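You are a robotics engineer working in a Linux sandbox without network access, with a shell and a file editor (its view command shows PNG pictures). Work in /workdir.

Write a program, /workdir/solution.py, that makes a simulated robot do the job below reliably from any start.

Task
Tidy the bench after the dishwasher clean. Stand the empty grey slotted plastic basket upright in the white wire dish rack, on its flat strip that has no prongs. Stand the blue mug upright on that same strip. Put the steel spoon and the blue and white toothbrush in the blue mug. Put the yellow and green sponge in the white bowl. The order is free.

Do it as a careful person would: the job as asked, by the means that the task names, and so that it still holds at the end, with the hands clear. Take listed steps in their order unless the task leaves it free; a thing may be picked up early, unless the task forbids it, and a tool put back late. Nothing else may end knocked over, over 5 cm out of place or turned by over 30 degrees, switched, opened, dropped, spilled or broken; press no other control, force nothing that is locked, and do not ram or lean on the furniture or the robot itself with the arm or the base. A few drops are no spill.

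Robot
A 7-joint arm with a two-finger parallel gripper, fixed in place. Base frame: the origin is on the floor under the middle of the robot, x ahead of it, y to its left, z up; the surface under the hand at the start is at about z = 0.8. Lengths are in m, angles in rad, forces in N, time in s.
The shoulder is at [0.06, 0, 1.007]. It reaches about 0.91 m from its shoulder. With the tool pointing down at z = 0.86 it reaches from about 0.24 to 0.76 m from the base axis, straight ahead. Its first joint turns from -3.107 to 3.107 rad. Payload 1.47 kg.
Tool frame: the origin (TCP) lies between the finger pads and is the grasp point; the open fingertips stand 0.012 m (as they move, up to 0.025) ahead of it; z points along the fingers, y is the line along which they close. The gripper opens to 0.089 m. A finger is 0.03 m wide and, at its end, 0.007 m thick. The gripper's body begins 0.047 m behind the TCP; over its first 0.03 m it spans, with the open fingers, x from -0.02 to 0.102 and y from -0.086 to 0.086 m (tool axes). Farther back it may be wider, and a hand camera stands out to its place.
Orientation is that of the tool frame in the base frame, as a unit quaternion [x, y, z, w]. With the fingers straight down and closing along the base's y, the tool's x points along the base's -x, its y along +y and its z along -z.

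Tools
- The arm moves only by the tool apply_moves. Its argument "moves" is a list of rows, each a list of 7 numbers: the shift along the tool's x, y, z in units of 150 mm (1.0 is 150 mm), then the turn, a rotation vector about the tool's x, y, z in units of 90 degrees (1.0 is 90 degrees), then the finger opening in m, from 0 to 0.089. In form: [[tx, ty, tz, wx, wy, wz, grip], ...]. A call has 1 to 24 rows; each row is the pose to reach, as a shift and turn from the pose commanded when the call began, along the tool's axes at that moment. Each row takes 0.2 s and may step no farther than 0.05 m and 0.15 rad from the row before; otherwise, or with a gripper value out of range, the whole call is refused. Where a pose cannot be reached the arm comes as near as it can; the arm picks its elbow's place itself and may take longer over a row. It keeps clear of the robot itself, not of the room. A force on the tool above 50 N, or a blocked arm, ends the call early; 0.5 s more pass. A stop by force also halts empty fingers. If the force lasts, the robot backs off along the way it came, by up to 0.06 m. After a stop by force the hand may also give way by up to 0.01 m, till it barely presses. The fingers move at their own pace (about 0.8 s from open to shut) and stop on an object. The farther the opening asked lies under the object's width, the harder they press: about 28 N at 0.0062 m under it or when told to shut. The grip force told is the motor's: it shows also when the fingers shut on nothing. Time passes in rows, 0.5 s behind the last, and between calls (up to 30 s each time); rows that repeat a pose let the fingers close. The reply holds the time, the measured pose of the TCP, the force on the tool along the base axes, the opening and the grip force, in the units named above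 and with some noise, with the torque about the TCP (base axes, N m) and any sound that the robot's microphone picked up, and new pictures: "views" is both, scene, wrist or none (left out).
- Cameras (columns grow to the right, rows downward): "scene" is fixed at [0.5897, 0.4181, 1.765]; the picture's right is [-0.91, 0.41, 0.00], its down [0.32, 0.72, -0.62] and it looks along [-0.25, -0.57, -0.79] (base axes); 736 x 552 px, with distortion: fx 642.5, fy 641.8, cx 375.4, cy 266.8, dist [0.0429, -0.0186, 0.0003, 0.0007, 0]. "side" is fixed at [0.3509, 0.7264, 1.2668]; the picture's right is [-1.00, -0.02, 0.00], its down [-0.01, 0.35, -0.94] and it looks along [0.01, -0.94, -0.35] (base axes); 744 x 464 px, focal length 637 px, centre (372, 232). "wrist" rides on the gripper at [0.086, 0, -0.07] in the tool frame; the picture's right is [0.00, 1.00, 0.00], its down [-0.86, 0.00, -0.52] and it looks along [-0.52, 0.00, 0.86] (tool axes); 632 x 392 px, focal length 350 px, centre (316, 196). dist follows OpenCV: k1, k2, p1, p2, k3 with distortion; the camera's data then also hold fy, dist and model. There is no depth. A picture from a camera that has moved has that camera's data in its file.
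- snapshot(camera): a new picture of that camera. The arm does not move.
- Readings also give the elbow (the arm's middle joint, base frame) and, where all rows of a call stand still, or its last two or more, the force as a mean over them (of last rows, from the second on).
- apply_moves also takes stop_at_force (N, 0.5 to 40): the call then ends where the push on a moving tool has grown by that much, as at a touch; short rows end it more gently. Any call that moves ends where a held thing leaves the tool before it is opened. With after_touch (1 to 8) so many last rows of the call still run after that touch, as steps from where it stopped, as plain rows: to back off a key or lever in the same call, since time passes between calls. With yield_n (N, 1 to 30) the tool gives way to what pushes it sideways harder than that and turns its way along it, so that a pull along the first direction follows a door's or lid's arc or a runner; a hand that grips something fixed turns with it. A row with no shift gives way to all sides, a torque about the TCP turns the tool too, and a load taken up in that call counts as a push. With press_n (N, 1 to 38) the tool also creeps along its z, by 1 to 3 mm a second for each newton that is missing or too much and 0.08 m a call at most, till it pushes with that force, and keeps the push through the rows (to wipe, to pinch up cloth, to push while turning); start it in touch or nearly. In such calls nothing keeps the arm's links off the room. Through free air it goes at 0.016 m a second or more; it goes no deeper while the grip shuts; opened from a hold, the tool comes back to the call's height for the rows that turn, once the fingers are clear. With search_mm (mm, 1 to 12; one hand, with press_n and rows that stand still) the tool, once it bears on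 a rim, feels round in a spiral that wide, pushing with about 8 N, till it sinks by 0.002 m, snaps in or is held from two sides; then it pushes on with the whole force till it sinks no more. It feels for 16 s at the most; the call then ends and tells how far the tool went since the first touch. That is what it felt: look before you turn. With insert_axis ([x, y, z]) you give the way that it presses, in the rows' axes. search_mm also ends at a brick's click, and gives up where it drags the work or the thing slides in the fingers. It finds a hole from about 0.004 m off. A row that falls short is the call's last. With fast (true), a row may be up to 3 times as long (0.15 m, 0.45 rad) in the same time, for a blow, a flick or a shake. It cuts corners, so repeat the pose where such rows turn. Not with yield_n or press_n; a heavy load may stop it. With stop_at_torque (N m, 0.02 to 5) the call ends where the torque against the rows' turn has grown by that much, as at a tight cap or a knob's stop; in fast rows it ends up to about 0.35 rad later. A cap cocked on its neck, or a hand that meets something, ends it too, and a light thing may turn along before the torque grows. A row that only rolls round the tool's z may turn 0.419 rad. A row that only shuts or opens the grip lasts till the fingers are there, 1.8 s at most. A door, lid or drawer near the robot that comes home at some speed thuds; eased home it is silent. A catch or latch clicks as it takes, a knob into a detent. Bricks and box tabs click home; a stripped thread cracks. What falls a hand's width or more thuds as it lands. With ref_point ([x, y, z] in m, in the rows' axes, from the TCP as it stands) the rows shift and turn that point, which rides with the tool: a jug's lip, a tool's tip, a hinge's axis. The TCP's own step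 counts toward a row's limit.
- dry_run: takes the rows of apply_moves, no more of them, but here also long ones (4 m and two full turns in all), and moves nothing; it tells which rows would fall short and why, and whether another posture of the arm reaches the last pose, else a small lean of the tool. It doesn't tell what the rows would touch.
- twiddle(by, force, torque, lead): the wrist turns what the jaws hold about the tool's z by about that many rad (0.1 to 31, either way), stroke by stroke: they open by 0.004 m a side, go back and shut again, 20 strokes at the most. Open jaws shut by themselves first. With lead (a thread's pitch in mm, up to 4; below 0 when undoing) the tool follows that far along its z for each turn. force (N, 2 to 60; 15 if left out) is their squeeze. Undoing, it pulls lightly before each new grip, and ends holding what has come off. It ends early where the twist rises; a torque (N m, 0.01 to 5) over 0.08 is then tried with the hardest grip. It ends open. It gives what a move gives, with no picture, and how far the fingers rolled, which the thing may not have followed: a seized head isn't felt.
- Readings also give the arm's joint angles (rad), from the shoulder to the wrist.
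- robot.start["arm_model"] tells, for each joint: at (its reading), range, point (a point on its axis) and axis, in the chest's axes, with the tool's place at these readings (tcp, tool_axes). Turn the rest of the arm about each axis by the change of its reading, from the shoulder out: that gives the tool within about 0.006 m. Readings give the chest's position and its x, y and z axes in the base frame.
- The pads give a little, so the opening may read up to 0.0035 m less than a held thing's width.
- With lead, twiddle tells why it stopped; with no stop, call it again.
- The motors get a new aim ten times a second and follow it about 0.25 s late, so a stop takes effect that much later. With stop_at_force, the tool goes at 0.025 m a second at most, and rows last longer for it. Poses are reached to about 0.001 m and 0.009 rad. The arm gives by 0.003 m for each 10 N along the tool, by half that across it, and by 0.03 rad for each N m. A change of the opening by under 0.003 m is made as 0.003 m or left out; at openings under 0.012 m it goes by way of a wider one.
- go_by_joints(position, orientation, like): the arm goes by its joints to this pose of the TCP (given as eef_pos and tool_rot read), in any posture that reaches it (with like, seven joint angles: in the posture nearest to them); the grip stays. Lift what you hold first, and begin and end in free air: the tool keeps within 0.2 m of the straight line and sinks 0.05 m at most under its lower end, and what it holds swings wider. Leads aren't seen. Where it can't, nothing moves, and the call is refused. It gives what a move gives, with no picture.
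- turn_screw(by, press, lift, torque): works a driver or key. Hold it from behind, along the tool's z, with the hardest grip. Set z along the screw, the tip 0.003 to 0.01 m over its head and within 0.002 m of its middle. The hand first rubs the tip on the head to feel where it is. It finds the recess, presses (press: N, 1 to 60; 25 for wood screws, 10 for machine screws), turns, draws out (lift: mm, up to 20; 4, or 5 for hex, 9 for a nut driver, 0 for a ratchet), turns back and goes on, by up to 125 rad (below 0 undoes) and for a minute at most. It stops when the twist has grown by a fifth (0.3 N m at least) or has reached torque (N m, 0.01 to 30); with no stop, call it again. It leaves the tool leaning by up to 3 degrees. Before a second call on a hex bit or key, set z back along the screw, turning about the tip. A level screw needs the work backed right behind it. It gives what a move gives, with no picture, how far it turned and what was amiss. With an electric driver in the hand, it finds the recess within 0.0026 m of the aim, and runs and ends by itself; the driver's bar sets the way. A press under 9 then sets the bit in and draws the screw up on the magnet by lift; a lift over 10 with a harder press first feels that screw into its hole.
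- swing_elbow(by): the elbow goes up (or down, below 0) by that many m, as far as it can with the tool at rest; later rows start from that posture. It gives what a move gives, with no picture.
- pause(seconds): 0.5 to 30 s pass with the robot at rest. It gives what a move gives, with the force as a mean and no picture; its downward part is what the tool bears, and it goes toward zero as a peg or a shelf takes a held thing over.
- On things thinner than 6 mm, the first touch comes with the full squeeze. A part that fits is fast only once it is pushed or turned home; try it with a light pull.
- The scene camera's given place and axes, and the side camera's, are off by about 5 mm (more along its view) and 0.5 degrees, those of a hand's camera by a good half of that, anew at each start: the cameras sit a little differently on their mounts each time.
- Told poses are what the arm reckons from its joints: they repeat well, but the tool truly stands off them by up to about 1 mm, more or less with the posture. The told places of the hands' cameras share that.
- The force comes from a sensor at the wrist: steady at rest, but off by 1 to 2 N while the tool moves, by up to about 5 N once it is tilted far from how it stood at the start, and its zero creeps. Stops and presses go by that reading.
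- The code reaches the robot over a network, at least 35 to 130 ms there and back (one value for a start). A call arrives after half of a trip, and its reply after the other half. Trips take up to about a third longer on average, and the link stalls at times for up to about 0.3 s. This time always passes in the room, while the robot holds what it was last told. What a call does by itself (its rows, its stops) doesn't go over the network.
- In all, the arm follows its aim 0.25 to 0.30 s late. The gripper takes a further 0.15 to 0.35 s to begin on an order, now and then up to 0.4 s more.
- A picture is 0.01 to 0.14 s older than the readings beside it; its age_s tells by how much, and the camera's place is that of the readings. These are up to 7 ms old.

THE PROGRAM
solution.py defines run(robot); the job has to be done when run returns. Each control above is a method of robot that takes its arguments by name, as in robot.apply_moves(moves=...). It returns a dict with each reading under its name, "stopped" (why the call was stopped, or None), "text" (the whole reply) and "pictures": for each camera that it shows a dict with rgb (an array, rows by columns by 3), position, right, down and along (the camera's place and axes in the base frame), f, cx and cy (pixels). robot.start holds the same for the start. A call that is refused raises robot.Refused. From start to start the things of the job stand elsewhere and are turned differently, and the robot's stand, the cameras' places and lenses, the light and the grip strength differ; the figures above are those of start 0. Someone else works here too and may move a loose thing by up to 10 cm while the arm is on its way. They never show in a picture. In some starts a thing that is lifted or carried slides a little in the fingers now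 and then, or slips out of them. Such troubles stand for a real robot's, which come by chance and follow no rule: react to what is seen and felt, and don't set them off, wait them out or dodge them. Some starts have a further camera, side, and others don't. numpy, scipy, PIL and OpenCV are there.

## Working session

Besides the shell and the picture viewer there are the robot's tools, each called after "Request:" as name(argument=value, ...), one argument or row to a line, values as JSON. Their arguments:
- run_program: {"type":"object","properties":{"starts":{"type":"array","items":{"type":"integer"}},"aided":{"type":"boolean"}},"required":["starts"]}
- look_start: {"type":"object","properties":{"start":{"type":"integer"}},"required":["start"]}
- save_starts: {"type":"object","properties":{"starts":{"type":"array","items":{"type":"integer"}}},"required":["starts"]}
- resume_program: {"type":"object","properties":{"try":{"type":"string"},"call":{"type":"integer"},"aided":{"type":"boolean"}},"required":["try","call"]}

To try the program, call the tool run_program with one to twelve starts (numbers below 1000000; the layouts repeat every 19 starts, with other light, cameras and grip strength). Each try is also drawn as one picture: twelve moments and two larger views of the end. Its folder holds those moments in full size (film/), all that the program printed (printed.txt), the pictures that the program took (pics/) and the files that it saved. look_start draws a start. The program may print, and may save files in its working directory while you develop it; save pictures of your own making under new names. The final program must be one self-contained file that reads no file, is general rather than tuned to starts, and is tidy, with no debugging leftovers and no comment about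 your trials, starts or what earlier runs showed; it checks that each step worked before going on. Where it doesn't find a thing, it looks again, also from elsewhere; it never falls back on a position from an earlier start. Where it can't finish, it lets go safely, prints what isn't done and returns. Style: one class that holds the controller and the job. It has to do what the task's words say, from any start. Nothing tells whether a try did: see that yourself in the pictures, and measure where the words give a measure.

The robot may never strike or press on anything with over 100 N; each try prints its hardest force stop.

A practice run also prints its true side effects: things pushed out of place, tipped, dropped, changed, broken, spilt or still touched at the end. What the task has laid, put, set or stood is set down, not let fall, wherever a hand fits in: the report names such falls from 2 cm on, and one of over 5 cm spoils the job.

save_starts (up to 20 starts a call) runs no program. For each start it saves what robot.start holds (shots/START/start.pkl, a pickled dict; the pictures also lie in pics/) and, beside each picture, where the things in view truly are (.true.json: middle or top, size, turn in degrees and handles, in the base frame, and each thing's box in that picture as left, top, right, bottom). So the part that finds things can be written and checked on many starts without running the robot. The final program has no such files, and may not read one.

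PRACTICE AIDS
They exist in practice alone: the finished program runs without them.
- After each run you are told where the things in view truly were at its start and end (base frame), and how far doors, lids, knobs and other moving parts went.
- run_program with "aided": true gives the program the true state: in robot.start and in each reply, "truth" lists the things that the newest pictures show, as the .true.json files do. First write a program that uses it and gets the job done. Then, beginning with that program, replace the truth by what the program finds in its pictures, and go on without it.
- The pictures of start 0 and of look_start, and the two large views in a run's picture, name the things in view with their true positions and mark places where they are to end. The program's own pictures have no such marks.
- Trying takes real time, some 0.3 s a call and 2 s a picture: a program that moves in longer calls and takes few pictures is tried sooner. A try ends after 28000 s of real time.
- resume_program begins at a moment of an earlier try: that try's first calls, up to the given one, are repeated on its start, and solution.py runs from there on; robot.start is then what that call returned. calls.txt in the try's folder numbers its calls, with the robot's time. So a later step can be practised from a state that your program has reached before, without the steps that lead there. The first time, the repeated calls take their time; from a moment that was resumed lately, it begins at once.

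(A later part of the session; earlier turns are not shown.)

```bash
cd /workdir && ls && wc -l src/*.py && cat src/a_geometry.py
```

```text
build.sh
pics
runs
shots
solution.py
src
src_007
start0
tmp
  208 src/a_geometry.py
  210 src/b_vision.py
  622 src/c_job.py
   29 src/y_drop.py
   59 src/z_aided.py
 1128 total
import contextlib
import itertools

import cv2
import numpy as np
from scipy.spatial.distance import cdist
from scipy.spatial.transform import Rotation

# A pose is [x, y, z, yaw, pitch, roll]: with all angles zero the fingers point down and the
# camera side of the hand points along x; pitch swings the fingers toward the camera side.
# A spot is [x, y, z, yaw]: where a thing's foot stands and how the thing is turned.

BENCH = 0.8                 # height of the bench top
SHOULDER = np.array([0.06, 0.0, 1.007])
WIDE = 0.089                # full opening of the fingers
TIP = 0.025                 # nearly shut fingertips stand this far ahead of the TCP
CLEAR = 1.08                # an empty hand at this height passes over all things of the job
MAX_TWIST = np.radians(176)  # the hand's yaw against the direction of the arm
WORKSPACE = np.array([0.45, 0.0, BENCH])
UPRIGHT = np.radians(80)    # the hand's pitch while it carries a utensil
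ATTEMPTS = 5                # tries for each step before the next one is taken up

RACK_FLOOR = 0.024          # heights over a thing's foot, and other sizes
RACK_RIM = 0.122
STRIP = 0.083               # the flat strip's middle line, from the middle of the rack
CROSS_WIRES = np.r_[np.linspace(-0.174, 0.094, 10), 0.144, 0.174]
HOOPS = np.linspace(-0.168, 0.102, 10)
HOOP_HEIGHT = 0.097
BASKET_RIM = 0.106
BASKET_HANDLE = 0.175
MUG_RADIUS = 0.039
MUG_HEIGHT = 0.095
MUG_FLOOR = 0.007
BOWL_RADIUS = 0.075
BOWL_HEIGHT = 0.068
BOWL_FLOOR = 0.025          # where the sponge comes to rest
SPONGE_HEIGHT = 0.032
HALF_UTENSIL = 0.095
UTENSILS = {"spoon": 0.135, "toothbrush": 0.128}    # how far from its lower end each is held


def wrap(angle):
    return (angle + np.pi) % (2 * np.pi) - np.pi


def heading(yaw):
    return np.array([np.cos(yaw), np.sin(yaw), 0.0])


def axes(pose):
    """The tool's axes at a pose, as the columns of a matrix."""
    return Rotation.from_euler("ZYX", [pose[3], -pose[4], pose[5] + np.pi]).as_matrix()


def pose_from(position, rotation):
    yaw, pitch, roll = rotation.as_euler("ZYX")
    return np.array([*position, yaw, -pitch, wrap(roll - np.pi)])


def shifted(pose, by):
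    return pose + np.r_[by, 0, 0, 0]


def backed(pose, by):
    """The pose drawn back along the fingers."""
    return shifted(pose, -by * axes(pose)[:, 2])


def holding_at(point, length, yaw, pitch):
    """The pose that brings a utensil's lower end, so far from the fingertips, to a point."""
    pose = np.r_[point, yaw, pitch, 0]
    return shifted(pose, axes(pose) @ [length, 0, 0.005 - TIP])


def at_height(pose, z):
    return np.r_[pose[:2], z, pose[3:]]


def azimuth(point):
    return np.arctan2(point[1] - SHOULDER[1], point[0] - SHOULDER[0])


def radius(point):
    return apart(point, SHOULDER)


def to_polar(pose):
    turn = azimuth(pose)
    return np.array([turn, radius(pose), pose[2], wrap(pose[3] - turn), pose[4], pose[5]])


def from_polar(polar):
    x, y, _ = SHOULDER + polar[1] * heading(polar[0])
    return np.array([x, y, polar[2], polar[3] + polar[0], polar[4], polar[5]])


def between(start, goal, step, turn):
    """Poses from start to goal that swing round the shoulder and never wind the wrist up."""
    a, b = to_polar(start), to_polar(goal)
    swing, outward, upward, twist, pitch, roll = b - a
    length = np.linalg.norm([swing * max(a[1], b[1]), outward, upward])
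    angle = np.linalg.norm([swing + twist, pitch, roll])
    count = int(max(length / step, angle / turn)) + 1
    return [from_polar(a + (b - a) * k / count) for k in range(1, count + 1)]


def stretch(pose):
    """How far the wrist is from the shoulder at a pose; the straight arm spans 0.649 m."""
    fingers = axes(pose)[:, 2]
    flange = pose[:3] - 0.247 * fingers - SHOULDER
    along = flange @ fingers
    return np.hypot(along, np.linalg.norm(flange - along * fingers) - 0.076)


def eased(pose):
    """The pose made easy to reach: moved out if too near the robot, leaned out if too far.

    The lean also keeps the wrist from rising over the back of the bench, where shelves hang.
    """
    polar = to_polar(pose)
    polar[1] = max(polar[1], np.interp(pose[2], [0.83, 0.87, 0.95, 1.1], [0.22, 0.26, 0.29, 0.33]))
    sideways = heading(polar[0] - np.pi / 2)
    for lean in np.radians(np.arange(0, 46, 2.5)):
        turned = Rotation.from_rotvec(lean * sideways) * Rotation.from_matrix(axes(pose))
        result = pose_from(from_polar(polar)[:3], turned)
        wrist = result[:3] - 0.247 * axes(result)[:, 2]
        if stretch(result) < 0.622 and (radius(wrist) < 0.56 or wrist[2] < 1.26):
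            break
    return result


def placed(points, spot):
    """Points of a thing's own frame, in the base frame."""
    c, s = np.cos(spot[3]), np.sin(spot[3])
    return np.asarray(points) @ np.array([[c, s, 0], [-s, c, 0], [0, 0, 1]]) + spot[:3]


def relative(point, spot):
    """A base-frame point in a thing's own frame."""
    return placed(point[:3] - spot[:3], [0, 0, 0, -spot[3]])


def apart(a, b):
    """The level distance between two points, spots or poses."""
    return np.linalg.norm(a[:2] - b[:2])


def alike(a, b):
    """Whether two poses are much the same."""
    return np.linalg.norm(a[:3] - b[:3]) < 0.025 and np.abs(axes(a) - axes(b)).max() < 0.15


def line(*corners, step=0.008):
    """Points along the straight pieces that join the corners."""
    corners = np.array(corners, float)
    return np.vstack([np.linspace(a, b, int(np.linalg.norm(b - a) / step) + 2)
                      for a, b in zip(corners, corners[1:])])


def rectangle(x, y, z, step=0.008):
    return line((x, y, z), (-x, y, z), (-x, -y, z), (x, -y, z), (x, y, z), step=step)


def ring(r, z, count=36):
    angles = np.arange(count) * 2 * np.pi / count
    return np.column_stack([r * np.cos(angles), r * np.sin(angles), np.full(count, z)])


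# The outlines that the hand has to keep clear of, each in its thing's own frame.
OUTLINES = {
    "rack": np.vstack([rectangle(0.207, 0.157, z) for z in (0.02, 0.07, RACK_RIM)]
                      + [line((x, 0, HOOP_HEIGHT), (x, 0.095, HOOP_HEIGHT)) for x in HOOPS]),
    "basket": np.vstack([rectangle(0.098, 0.045, z) for z in (0.01, 0.04, 0.08, BASKET_RIM)]
                        + [line((-0.103, 0, 0.12), (-0.103, 0, 0.135), (-0.05, 0, 0.18),
                                (0.05, 0, 0.18), (0.103, 0, 0.135), (0.103, 0, 0.12))]),
    "mug": np.vstack([ring(MUG_RADIUS, z) for z in (0.01, 0.035, 0.065, MUG_HEIGHT)]
                     + [line((0.045, 0, 0.085), (0.075, 0, 0.075), (0.075, 0, 0.03))]),
    "bowl": np.vstack([ring(BOWL_RADIUS, BOWL_HEIGHT, 60), ring(0.06, 0.035)]),
    "sponge": np.vstack([rectangle(0.045, 0.03, z) for z in (0.01, SPONGE_HEIGHT)]),
    "spoon": line((-HALF_UTENSIL, 0, 0.008), (HALF_UTENSIL, 0, 0.008)),
    "toothbrush": line((-HALF_UTENSIL, 0, 0.008), (HALF_UTENSIL, 0, 0.008)),
    "leaning": line((0.075, -0.03, 0.165), (0.035, 0, MUG_HEIGHT), (0.075, 0.03, 0.165)),
}


def clearance(pose, opening, points):
    """The gap between the hand and the nearest of the points; below 0 if one lies inside it."""
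    half = opening / 2
    boxes = np.array([
        [[-0.015, half, -0.02], [0.015, half + 0.011, TIP - 1.6 * opening ** 2]],  # finger
        [[-0.016, half, -0.047], [0.016, half + 0.035, -0.015]],                   # knuckle
        [[-0.02, -0.1, -0.08], [0.025, half + 0.042, -0.047]],                     # palm
        [[-0.063, -0.1, -0.16], [0.045, 0.06, -0.08]],                             # body
        [[-0.05, -0.1, -0.3], [0.05, 0.05, -0.16]],                                # wrist
        [[0.045, -0.1, -0.11], [0.105, 0.022, -0.058]],                            # camera
    ])
    local = (points - pose[:3]) @ axes(pose)
    local[:, 1] = np.abs(local[:, 1])
    outside = np.maximum(boxes[:, :1] - local, local - boxes[:, 1:])
    gaps = np.linalg.norm(np.maximum(outside, 0), axis=2) + np.minimum(outside.max(axis=2), 0)
    return gaps.min()


def crowding(pose, opening, points, margin=0.025):
    """A cost that grows as the hand comes nearer to the points than the margin."""
    return 4 * (max(margin - clearance(pose, opening, points), 0) / margin) ** 2
```

```bash
cd /workdir && cat src/b_vision.py
```

```text
# ---- Finding things: a picture becomes maps of colour classes, and each thing is a template of
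# ---- points in space that should (weight over 0) or should not (under 0) show a class.

COOL, PALE, GREY, DARK, BLUE, FOAM, LIGHT, SEEN = range(8)
DOUBT = 0.3                 # what every class counts at a point that no view shows


def ramp(values, low, high):
    return np.clip((values - low) / (high - low), 0, 1)


def project(picture, points):
    """The pixel positions of base-frame points; those behind the camera land far outside."""
    camera = np.array([picture["right"], picture["down"], picture["along"]])
    local = (points - picture["position"]) @ camera.T
    flat = np.clip(local[..., :2] / np.maximum(local[..., 2:], 1e-4), -1.3, 1.3)
    if "dist" in picture:
        square = (flat ** 2).sum(axis=-1, keepdims=True)
        flat = flat * (1 + picture["dist"][0] * square + picture["dist"][1] * square ** 2)
    focal = [picture["f"], picture.get("fy", picture["f"])]
    return (flat * focal + [picture["cx"] - 0.5, picture["cy"] - 0.5]).astype(np.float32)


def classify(picture):
    """The picture with its class maps, judged against the colour of the bench's wood."""
    logs = np.log(cv2.GaussianBlur(picture["rgb"].astype(np.float32), (0, 0), 0.7) + 4)
    red, green, blue = logs.transpose(2, 0, 1)
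    warmth, greenness, light = red - blue, green - (red + blue) / 2, logs.mean(axis=2)
    wood = (warmth > 0.22) & (warmth < 0.7) & (abs(greenness - 0.03) < 0.1) & (light > 4.2)
    for values, usual in ((warmth, 0.36), (greenness, 0.03), (light, 4.9)):
        values -= np.median(values[wood]) if wood.mean() > 0.03 else usual
    cool = ramp(-warmth, 0.08, 0.25)
    bluish = ramp(-warmth, 0.45, 0.75)
    foam = ramp(greenness, 0.07, 0.18) * ramp(warmth, -1.0, -0.8) * ramp(green - red, -0.45, -0.3)
    plain = cool * (1 - bluish) * (1 - foam)
    maps = np.dstack([cool, plain * ramp(light, -0.9, 0.1),
                      plain * ramp(light, -1.7, -1.3) * ramp(-light, -0.2, 0.1), ramp(-light, 0.4, 0.8),
                      bluish * ramp(-greenness, -0.25, -0.15), foam, light, np.ones_like(cool)])
    return dict(picture, maps=maps.astype(np.float32))


def masked(view, *hidden):
    """The view without what lies behind the outline of each set of points."""
    maps = view["maps"].copy()
    for points in hidden:
        seen = np.ones(maps.shape[:2], np.uint8)
        cv2.fillConvexPoly(seen, cv2.convexHull(project(view, points).astype(np.int32)), 0)
        maps[seen == 0] = 0
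    return dict(view, maps=maps)


def sample(views, points, blur=0.0):
    """The class maps at a 2-D array of points, averaged over the views that show each point."""
    total = 0
    for view in views:
        maps = view["maps"]
        if blur:
            distance = np.linalg.norm(np.median(points, axis=(0, 1)) - view["position"])
            maps = cv2.GaussianBlur(maps, (0, 0), blur * view["f"] / distance)
        total = total + cv2.remap(maps, project(view, points), None, cv2.INTER_LINEAR)
    seen = total[..., SEEN:]
    return (total + DOUBT * np.maximum(1 - seen, 0)) / np.maximum(seen, 1)


def template(*parts):
    """Joins parts (class, weight, points) into arrays; a part's points share its weight."""
    return (np.concatenate([np.full(len(points), kind) for kind, _, points in parts]),
            np.concatenate([np.full(len(points), weight / len(points)) for _, weight, points in parts]),
            np.vstack([points for _, _, points in parts]))


def beside(points, by):
    return np.vstack([points + by, points - by])


def ridge(kind, weight, points, across):
    """The parts for a thin line of a class that has none of that class to either side."""
    return (kind, weight, points), (kind, -weight, beside(points, np.array(across)))


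def rack_template():
    step = 0.025
    floor = np.vstack([line((x, -0.14, 0.023), (x, 0.14, 0.023), step=step) for x in CROSS_WIRES])
    hoops = np.vstack([line((x, 0.02, HOOP_HEIGHT), (x, 0.075, HOOP_HEIGHT), step=step) for x in HOOPS])
    frames = [(0.205, 0.156, 0.121), (0.203, 0.153, 0.075), (0.2, 0.15, 0.022)]
    rails = np.vstack([line((-0.18, side * y, z), (0.18, side * y, z), step=step)
                       for _, y, z in frames for side in (1, -1)]
                      + [line((-0.18, y, 0.019), (0.18, y, 0.019), step=step) for y in (0.099, -0.003, -0.087)])
    ends = np.vstack([line((side * x, -0.13, z), (side * x, 0.13, z), step=step)
                      for x, _, z in frames for side in (1, -1)])
    return template(*ridge(PALE, 0.4, floor, (0.008, 0, 0)), *ridge(PALE, 0.25, hoops, (0.008, 0, 0)),
                    *ridge(PALE, 0.6, rails, (0, 0.008, 0)), *ridge(PALE, 0.45, ends, (0.008, 0, 0)))


def basket_template():
    handle = line((-0.1, 0, 0.13), (-0.05, 0, BASKET_HANDLE), (0.05, 0, BASKET_HANDLE), (0.1, 0, 0.13))
    walls = np.vstack([line((x, y, BASKET_RIM), (x, 2.5 * y, BASKET_RIM), step=0.005)
                       for x in (-0.097, -0.033, 0.033, 0.097) for y in (-0.015, 0.015)])
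    return template((GREY, 0.35, rectangle(0.07, 0.02, 0.0, 0.012)),
                    (COOL, 0.35, rectangle(0.095, 0.041, BASKET_RIM)),
                    (COOL, -0.35, rectangle(0.106, 0.052, BASKET_RIM)),
                    (COOL, -0.2, rectangle(0.115, 0.065, 0.0, 0.012)),
                    (GREY, 0.15, handle), *ridge(PALE, 0.35, handle, (0, 0.011, 0)),
                    *ridge(PALE, 0.35, walls, (0.007, 0, 0)))


def mug_template():
    handle = line((0.048, 0, 0.076), (0.062, 0, 0.074), (0.071, 0, 0.06), (0.07, 0, 0.045), step=0.005)
    lip, inside, outside = ring(0.0363, MUG_HEIGHT), ring(0.018, MUG_HEIGHT, 18), ring(0.047, MUG_HEIGHT)
    return template((BLUE, 0.8, ring(0.0395, MUG_HEIGHT - 0.001)), (BLUE, -0.8, ring(0.031, MUG_HEIGHT)),
                    (COOL, 0.35, lip), (PALE, 0.3, lip), (DARK, -0.3, lip),
                    (COOL, -0.3, outside), (PALE, -0.15, outside), (PALE, -0.25, inside), (DARK, 0.15, inside),
                    *ridge(BLUE, 0.2, handle, (0, 0.014, 0)))


def spoon_template():
    handle = line((-0.088, 0, 0.003), (0.025, 0, 0.012), step=0.005)
    scoop = ring(1, 0, 24) * [0.026, 0.014, 0] + [0.062, 0, 0.01]
    around = ring(1, 0, 24) * [0.038, 0.026, 0] + [0.062, 0, 0.01]
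    return template(*ridge(COOL, 0.55, handle, (0, 0.011, 0)), (BLUE, -1, np.vstack([handle, scoop])),
                    (COOL, 0.45, scoop), (COOL, -0.4, around),
                    (COOL, -0.05, line((-0.107, 0, 0.003), (-0.099, 0, 0.003))))


def toothbrush_template():
    grip = line((0.004, 0, 0.008), (0.066, 0, 0.008), step=0.004)
    neck = line((-0.088, 0, 0.008), (-0.008, 0, 0.008), step=0.005)
    tail = line((0.076, 0, 0.008), (0.086, 0, 0.008), step=0.004)
    return template(*ridge(BLUE, 0.55, grip, (0, 0.012, 0)), *ridge(PALE, 0.45, neck, (0, 0.01, 0)),
                    (BLUE, -0.4, neck), (BLUE, -0.1, tail), (PALE, 0.05, tail))


TEMPLATES = {
    "rack": rack_template(),
    "basket": basket_template(),
    "mug": mug_template(),
    "spoon": spoon_template(),
    "toothbrush": toothbrush_template(),
    "bowl": template((PALE, 0.7, ring(0.07, BOWL_HEIGHT)), (PALE, 0.3, ring(0.06, BOWL_HEIGHT)),
                     (PALE, -0.7, ring(0.081, BOWL_HEIGHT)), (PALE, -0.3, ring(0.095, BOWL_HEIGHT))),
    "sponge": template((FOAM, 0.7, rectangle(0.04, 0.026, 0.02)), (FOAM, 0.3, rectangle(0.025, 0.012, 0.02)),
                       (FOAM, -0.6, rectangle(0.052, 0.037, 0.02)), (FOAM, -0.5, rectangle(0.065, 0.05, 0.02))),
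}


SURE = {"rack": 0.65, "basket": 0.66, "mug": 0.62, "spoon": 0.66, "toothbrush": 0.72, "bowl": 0.52, "sponge": 0.5}
SYMMETRY = {"basket": 2, "sponge": 2, "bowl": 360}


def match(name, views, spots):
    """How well the views show the thing at each of the spots: near 1 is best, 0 is not at all."""
    kinds, weights, points = TEMPLATES[name]
    shown = sample(views, np.array([placed(points, spot) for spot in spots]))
    return shown[:, np.arange(len(kinds)), kinds] @ weights


def turn_between(name, a, b):
    """The smallest turn that makes a thing at spot a look as it does at spot b."""
    fold = SYMMETRY.get(name, 1)
    return wrap(fold * (b[3] - a[3])) / fold


def refine(name, views, spot):
    """The best match near a spot, as (score, spot). The rack's fine mesh needs its range fitted too."""
    reach = np.abs(TEMPLATES[name][2][:, :2]).max()
    rises = (0, -1.5, 1.5) if name == "rack" else (0,)
    moves = np.array(list(itertools.product((0, -1, 1), (0, -1, 1), rises, (0, -1 / reach, 1 / reach))))
    for size in (0.004, 0.004, 0.003, 0.002, 0.002, 0.001, 0.001, 0.0005):
        spots = spot + size * moves
        scores = match(name, views, spots)
        spot = spots[scores.argmax()]
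    return scores.max(), spot


def search(name, views, centre, span, cell=0.004):
    """The best matches within span of the centre and at its height, as (score, spot), best first."""
    kinds, weights, points = TEMPLATES[name]
    reach = np.linalg.norm(points[:, :2], axis=1).max()
    inner, rim = int(span / cell), int(reach / cell) + 1
    ticks = cell * np.arange(-inner - rim, inner + rim + 1)
    grid = np.dstack([*np.meshgrid(ticks, ticks, indexing="ij"), np.zeros((len(ticks),) * 2)]) + centre[:3]
    levels = np.round(points[:, 2], 2)
    planes = {z: sample(views, grid + [0, 0, z], blur=cell / 2).transpose(2, 0, 1).copy() for z in set(levels)}
    size = 2 * inner + 1
    found = []
    for yaw in np.arange(0, 2 * np.pi / SYMMETRY.get(name, 1), 2 * cell / reach):
        offsets = np.round(placed(points, [0, 0, 0, yaw])[:, :2] / cell).astype(int) + rim
        scores = np.zeros((size, size), np.float32)
        for (i, j), z, kind, weight in zip(offsets, levels, kinds, weights):
            cv2.scaleAdd(planes[z][kind, i:i + size, j:j + size], weight, scores, scores)
        for _ in range(2):
            _, score, _, (j, i) = cv2.minMaxLoc(scores)
            found.append((score, np.r_[grid[i + rim, j + rim], yaw]))
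            cv2.circle(scores, (j, i), 5, -1, -1)
    distinct = []
    for _, spot in sorted(found, key=lambda entry: -entry[0]):
        if all(apart(spot, other) > span / 8 or abs(turn_between(name, spot, other)) > 0.4 for other in distinct):
            distinct.append(spot)
    return sorted((refine(name, views, spot) for spot in distinct[:6]), key=lambda entry: -entry[0])


def finger_outlines(pose, opening):
    """The corners of each finger, for masking it out of the hand camera's picture."""
    half = opening / 2
    corners = [(x, y, z) for x in (-0.017, 0.017) for y, z in (
        (half - 0.002, TIP + 0.002 - 1.6 * opening ** 2), (half + 0.011, TIP + 0.002 - 1.6 * opening ** 2),
        (half - 0.002, -0.045), (half + 0.026, -0.045))]
    return [(np.array(corners) * [1, side, 1]) @ axes(pose).T + pose[:3] for side in (1, -1)]
```

```bash
cd /workdir && sed -n 1,330p src/c_job.py
```

```text
class BenchTidier:
    """The arm's controller and the job."""

    def __init__(self, robot):
        self.robot = robot
        self.state = robot.start
        self.opening = WIDE
        self.holding = None     # the name of the thing in the fingers
        self.trail = []         # the poses passed since it was gripped
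        self.known = {}         # the spot where each thing was last seen or put
        self.overview = classify(robot.start["pictures"]["scene"])
        self.view = None        # the hand camera's latest picture
        self.camera_error = 0   # how far that camera sits ahead of its told place
        self.slots = None       # where the basket and the mug go along the strip
        self.leans = {}         # the way each utensil leans in the mug
        self.delivered = set()  # the things that the hand has set down at their places
        self.failed = []        # grasp poses that met something or caught nothing

    # ---- The arm's kinematics

    def forward(self, joints):
        """The tool's place and axes, and each joint's point and axis, at these joint angles."""
        model = self.robot.start["arm_model"]
        points, spins = np.array(model["point"]), np.array(model["axis"])
        turns = Rotation.from_rotvec(spins * (joints - model["at"])[:, None]).as_matrix()
        turn, shift = np.eye(3), np.array(self.robot.start["chest position"])
        for i, point in enumerate(points.copy()):
            points[i], spins[i] = turn @ point + shift, turn @ spins[i]
            shift = shift + turn @ (point - turns[i] @ point)
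            turn = turn @ turns[i]
        return turn @ model["tcp"] + shift, turn @ np.transpose(model["tool_axes"]), points, spins

    def follow(self, joints, pose, free=np.ones(7)):
        """The joint angles that reach a nearby pose with the least motion, or None."""
        goal = axes(pose)
        for _ in range(8):
            place, turn, points, spins = self.forward(joints)
            error = np.r_[pose[:3] - place, Rotation.from_matrix(goal @ turn.T).as_rotvec()]
            if np.linalg.norm(error) < 0.002:
                return joints
            jacobian = np.vstack([np.cross(spins, place - points).T, spins.T]) * free
            damped = jacobian @ jacobian.T + 1e-4 * np.eye(6)
            joints = joints + jacobian.T @ np.linalg.solve(damped, error)
        return None

    def posture(self, pose):
        """The joint angles with the elbow straight up at a pose, or None."""
        polar = to_polar(pose)
        joints = np.array([polar[0], 0, 0, 1.6, 0, 1.55, -polar[3]])
        place, turn = self.forward(joints)[:2]
        for step in between(pose_from(place, Rotation.from_matrix(turn)), pose, 0.1, 0.3):
            joints = self.follow(joints, step, free=np.array([1, 1, 0, 1, 1, 1, 1]))
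            if joints is None:
                return None
        return joints

    def reachable(self, route):
        """Whether the arm can follow a route with its wrist bent and its elbow in front."""
        if any(stretch(pose) > 0.636 or abs(to_polar(pose)[3]) > MAX_TWIST for pose in route):
            return False
        joints = self.posture(route[0])
        for start, goal in zip(route, route[1:]):
            for pose in between(start, goal, 0.06, 0.2):
                joints = None if joints is None else self.follow(joints, pose)
                if joints is None or not (joints[1] > -0.75 and joints[3] < 3.13
                                          and 0.3 < joints[5] < 2.6 and abs(joints[6]) < 3.11):
                    return False
        return True

    def feasible(self, plans):
        """The routes of the (cost, route) plans that the arm can follow, cheapest first."""
        for _, route in sorted(plans, key=lambda plan: plan[0]):
            if not any(alike(route[1], grasp) for grasp in self.failed) and self.reachable(route):
                yield route

    def best(self, plans):
        for route in self.feasible(plans):
            return route
        raise RuntimeError("no way within the arm's reach")

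    # ---- Moving

    def here(self):
        return pose_from(self.state["eef_pos"], Rotation.from_quat(self.state["tool_rot"]))

    def send(self, poses, **options):
        """One call of apply_moves through the poses; returns why it stopped, if it did."""
        start = self.here()
        turn = axes(start)
        rows = [[*((pose[:3] - start[:3]) @ turn / 0.15),
                 *(Rotation.from_matrix(turn.T @ axes(pose)).as_rotvec() / (np.pi / 2)),
                 self.opening] for pose in poses]
        self.state = self.robot.apply_moves(moves=np.array(rows).tolist(), **options)
        reached = np.argmin([np.linalg.norm(pose[:3] - self.here()[:3]) for pose in poses])
        self.trail += poses[:reached + 1]
        if self.holding and (not self.gripped() or "left the tool" in (self.state["stopped"] or "")):
            name, self.holding = self.holding, None
            raise RuntimeError(f"the {name} slipped from the fingers")
        return self.state["stopped"]

    def move(self, *goals, step=0.03):
        """Goes through free air, by way of each of the goals."""
        turn = min(0.14, 5 * step)
        poses, start = [], self.here()
        for goal in goals:
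            poses += between(start, goal, step, turn)
            start = goal
        for first in range(0, len(poses), 24):
            rows = poses[first:first + 24]
            stopped = self.send(rows)
            if stopped or np.linalg.norm(self.here()[:3] - rows[-1][:3]) > 0.012:
                raise RuntimeError(f"the arm stopped short ({stopped})")

    def feel(self, goal, step=0.005, force=5):
        """Goes slowly toward the goal; returns whether something was touched on the way."""
        while True:
            poses = between(self.here(), goal, step, 0.03)
            if self.send(poses[:24], stop_at_force=force):
                return True
            if len(poses) <= 24:
                return False

    def fingers(self, opening):
        self.opening = opening
        self.send([self.here()] * 3)

    def gripped(self):
        return self.state["gripper_width"] > self.opening + 0.001

    def grip(self, name, opening, widths):
        self.fingers(opening)
        if not (self.gripped() and widths[0] < self.state["gripper_width"] < widths[1]):
            self.failed.append(self.here())
            raise RuntimeError(f"the fingers missed the {name}")
        self.holding, self.trail = name, [self.here()]
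        self.delivered.discard(name)

    def release(self, opening):
        self.holding = None
        self.fingers(opening)

    def straighten(self):
        """Brings the elbow back up where it has drifted aside."""
        pose = self.here()
        joints = self.posture(pose)
        if joints is not None and np.abs(joints - self.state["joint angles"]).max() > 0.3:
            self.by_joints(pose, joints)

    def by_joints(self, pose, joints):
        self.state = self.robot.go_by_joints(
            position=pose[:3].tolist(), like=joints.tolist(),
            orientation=Rotation.from_matrix(axes(pose)).as_quat().tolist())

    def travel(self, goal):
        """Takes the empty hand to a pose, over everything on the bench."""
        start = self.here()
        route = [eased(at_height(pose, max(pose[2], CLEAR))) for pose in (start, goal)]
        middle = (to_polar(route[0]) + to_polar(route[1])) / 2
        if abs(to_polar(start)[3] - to_polar(goal)[3]) > 1 or abs(start[4] - goal[4]) > 0.6:
            route.insert(1, eased(from_polar(np.r_[middle[0], np.clip(middle[1], 0.36, 0.55), middle[2:4], 0, 0])))
        self.move(*route, step=0.04)
        self.straighten()
        self.move(goal)

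    # ---- Looking

    def look(self, camera="wrist"):
        """A new picture with its class maps."""
        view = classify(self.robot.snapshot(camera=camera)["pictures"][camera])
        if camera == "wrist":
            view["position"] = view["position"] + self.camera_error * np.array(view["along"])
            view = self.view = masked(view, *finger_outlines(self.here(), self.state["gripper_width"]))
        return view

    def support(self, point):
        """The height that a thing's foot has at a place: in the rack, in the bowl or on the bench."""
        if "rack" in self.known and all(np.abs(relative(point, self.known["rack"])[:2]) < [0.19, 0.14]):
            return BENCH + RACK_FLOOR
        if "bowl" in self.known and apart(point, self.known["bowl"]) < 0.05:
            return BENCH + BOWL_FLOOR
        return BENCH

    def matches(self, name, view, centre, span):
        """The matches for a thing in a view, as (score, spot), best first."""
        if name in UTENSILS and "rack" in self.known:
            view = masked(view, placed(OUTLINES["rack"], self.known["rack"]))
        height = (lambda point: BENCH) if name in ("rack", "bowl") else self.support
        level = height(centre) if span < 0.2 else BENCH
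        found = search(name, [view], np.r_[centre[:2], level], span, cell=0.004 if span < 0.5 else 0.005)
        found = [refine(name, [view], np.r_[spot[:2], height(spot), spot[3]]) for _, spot in found]
        return sorted(found, key=lambda entry: -entry[0])

    def see(self, name, near, lenience=1.0):
        """Looks for a thing near a place with the hand's camera; returns its spot or None."""
        score, spot = self.matches(name, self.look(), near, 0.13)[0]
        return spot if score * lenience > SURE[name] else None

    def view_of(self, spot, height=1.1):
        """A pose from which the hand's camera looks down on a spot."""
        far = radius(spot)
        distance = np.clip(far - 0.04, 0.33, 0.66)
        pitch = np.radians(31) + np.arctan2(far - distance - 0.04, height + 0.1 - spot[2])
        pitch = min(pitch, np.interp(distance, [0.33, 0.45], np.radians([8, 45])))
        return from_polar([azimuth(spot), distance, height, 0, pitch, 0])

    def guesses(self, name):
        """Places worth a close look: the last spot, then what other viewpoints suggest."""
        if name in self.known:
            yield self.known[name]
        for camera in ("scene", "side"):
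            if camera in self.robot.start["pictures"]:
                score, spot = self.matches(name, self.look(camera), WORKSPACE, 0.7)[0]
                if score > 0.9 * SURE[name] and radius(spot) < 0.9:
                    yield spot
        for distance, turn in itertools.product((0.55, 0.3), np.radians([-20, 15, -55, 50])):
            centre = np.r_[(SHOULDER + distance * heading(turn))[:2], BENCH]
            self.travel(self.view_of(centre, height=1.16))
            score, spot = self.matches(name, self.look(), centre, 0.3)[0]
            if score > 0.9 * SURE[name]:
                yield spot

    def find(self, name):
        """Finds a thing and leaves the hand's camera looking down on it."""
        for spot in self.guesses(name):
            for _ in range(3):
                self.travel(self.view_of(spot))
                guess, spot = spot, self.see(name, spot)
                if spot is None:
                    break
                if apart(spot, guess) < 0.04:
                    self.known[name] = spot
                    return spot
        self.known.pop(name, None)
        raise LookupError(f"the {name} is nowhere to be seen")

    def find_rack(self):
        """Finds the rack, and from its known size how far off the hand's camera sits."""
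        rack, along = self.find("rack"), np.array(self.view["along"])
        error = (BENCH - rack[2]) / along[2]
        self.known["rack"] = rack + np.r_[error * along, 0]
        self.camera_error += error

    def survey(self):
        """Notes what the fixed camera shows clearly, as first guesses and as things to avoid."""
        for name in ("rack", "bowl", "basket", "mug", "sponge", "toothbrush"):
            score, spot = self.matches(name, self.overview, WORKSPACE, 0.7)[0]
            if score > SURE[name]:
                self.known[name] = spot

    # ---- Picking and placing

    def obstacles(self, *but):
        """Points on the outlines of all things of the job but these."""
        points = [placed(OUTLINES[name], spot) for name, spot in self.known.items() if name not in but]
        if "mug" in self.known and "mug" not in but:
            points += [placed(OUTLINES["leaning"], [*self.known["mug"][:3], yaw]) for yaw in self.leans.values()]
        return np.vstack(points)

    def overhang(self, pose):
        """A cost for a pose that may bring the hand's camera down on something unknown."""
        camera = line((0.06, 0, -0.06), (0.11, 0, -0.06), step=0.01)
        points = beside(camera, [0, 0.025, 0]) @ axes(pose).T + pose[:3]
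        taken = np.minimum(*(sample([view], points[None])[0, :, COOL] for view in (self.view, self.overview)))
        return 3 * taken.mean()

    def still_at(self, name, spot, lenience):
        """Looks again from nearer by; returns the better spot, or None if the thing seems moved."""
        seen = self.see(name, spot, lenience)
        if seen is None or apart(seen, spot) > 0.02:
            return None
        turn = 0 if name == "mug" else turn_between(name, spot, seen)
        return np.r_[seen[:3], spot[3] + turn] if abs(turn) < 0.25 else None

    def approach(self, name, plan, opening, short=0.0):
        """Brings the open fingers round a thing, to so far short of the grasp; returns the route on."""
        steady = False
        for _ in range(4):
            spot = self.known[name]
            hover, grasp, *rest = plan(spot)
            self.opening = WIDE
            self.travel(hover)
            seen = self.still_at(name, spot, lenience=1.15)
            if seen is not None:
                grasp = np.r_[placed(relative(grasp, spot), seen), grasp[3] + seen[3] - spot[3], grasp[4:]]
            if steady or seen is not None:
                self.opening = opening
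                self.reach_in(name, grasp, backed(grasp, 0.05))
                if steady or self.still_at(name, seen, lenience=1.7) is not None:
                    self.reach_in(name, grasp, shifted(grasp, [0, 0, short]))
                    return [grasp, *rest]
                self.move(hover)
            self.opening = WIDE
            steady = apart(self.find(name), spot) < 0.008
        raise RuntimeError(f"the {name} does not stay where it was seen")

    def reach_in(self, name, grasp, pose):
        if self.feel(pose):
            self.failed.append(grasp)
            raise RuntimeError(f"the hand met something on its way to the {name}")

    def check_unmoved(self, name):
        """Stops the step if the thing that the hand is heading for shows clearly at another place."""
        seen = self.see(name, self.known[name], lenience=0.85)
        if seen is not None and apart(seen, self.known[name]) > 0.02:
            self.known[name] = seen
            raise RuntimeError(f"the {name} has been moved")

    def set_down(self, pose, opening, beyond=0.012):
        """Lowers the held thing until it stands, expected at this pose, and lets it go."""
        if not self.feel(shifted(pose, [0, 0, 0.008])):
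            self.feel(shifted(pose, [0, 0, -beyond]), step=0.002)
        self.release(opening)

    def withdraw(self, up, back):
        """Draws the fingers off a thing that they have let go, and opens them."""
        pose = self.here()
        self.move(eased(shifted(backed(pose, back), [0, 0, up])), step=0.015)
        self.fingers(WIDE)

    def recover(self):
        """Takes a held thing back the way it came, sets it down, and brings the hand clear."""
        if self.holding:
            origin, *way = self.trail
            with contextlib.suppress(RuntimeError, self.robot.Refused):
                self.move(*[pose for pose in way[::-1] if pose[2] > origin[2] + 0.028])
            if self.holding:
                with contextlib.suppress(RuntimeError, self.robot.Refused):
                    self.feel(at_height(self.here(), origin[2] - 0.003), step=0.003)
        with contextlib.suppress(RuntimeError, self.robot.Refused):
            self.release(min(WIDE, self.state["gripper_width"] + 0.025))
```

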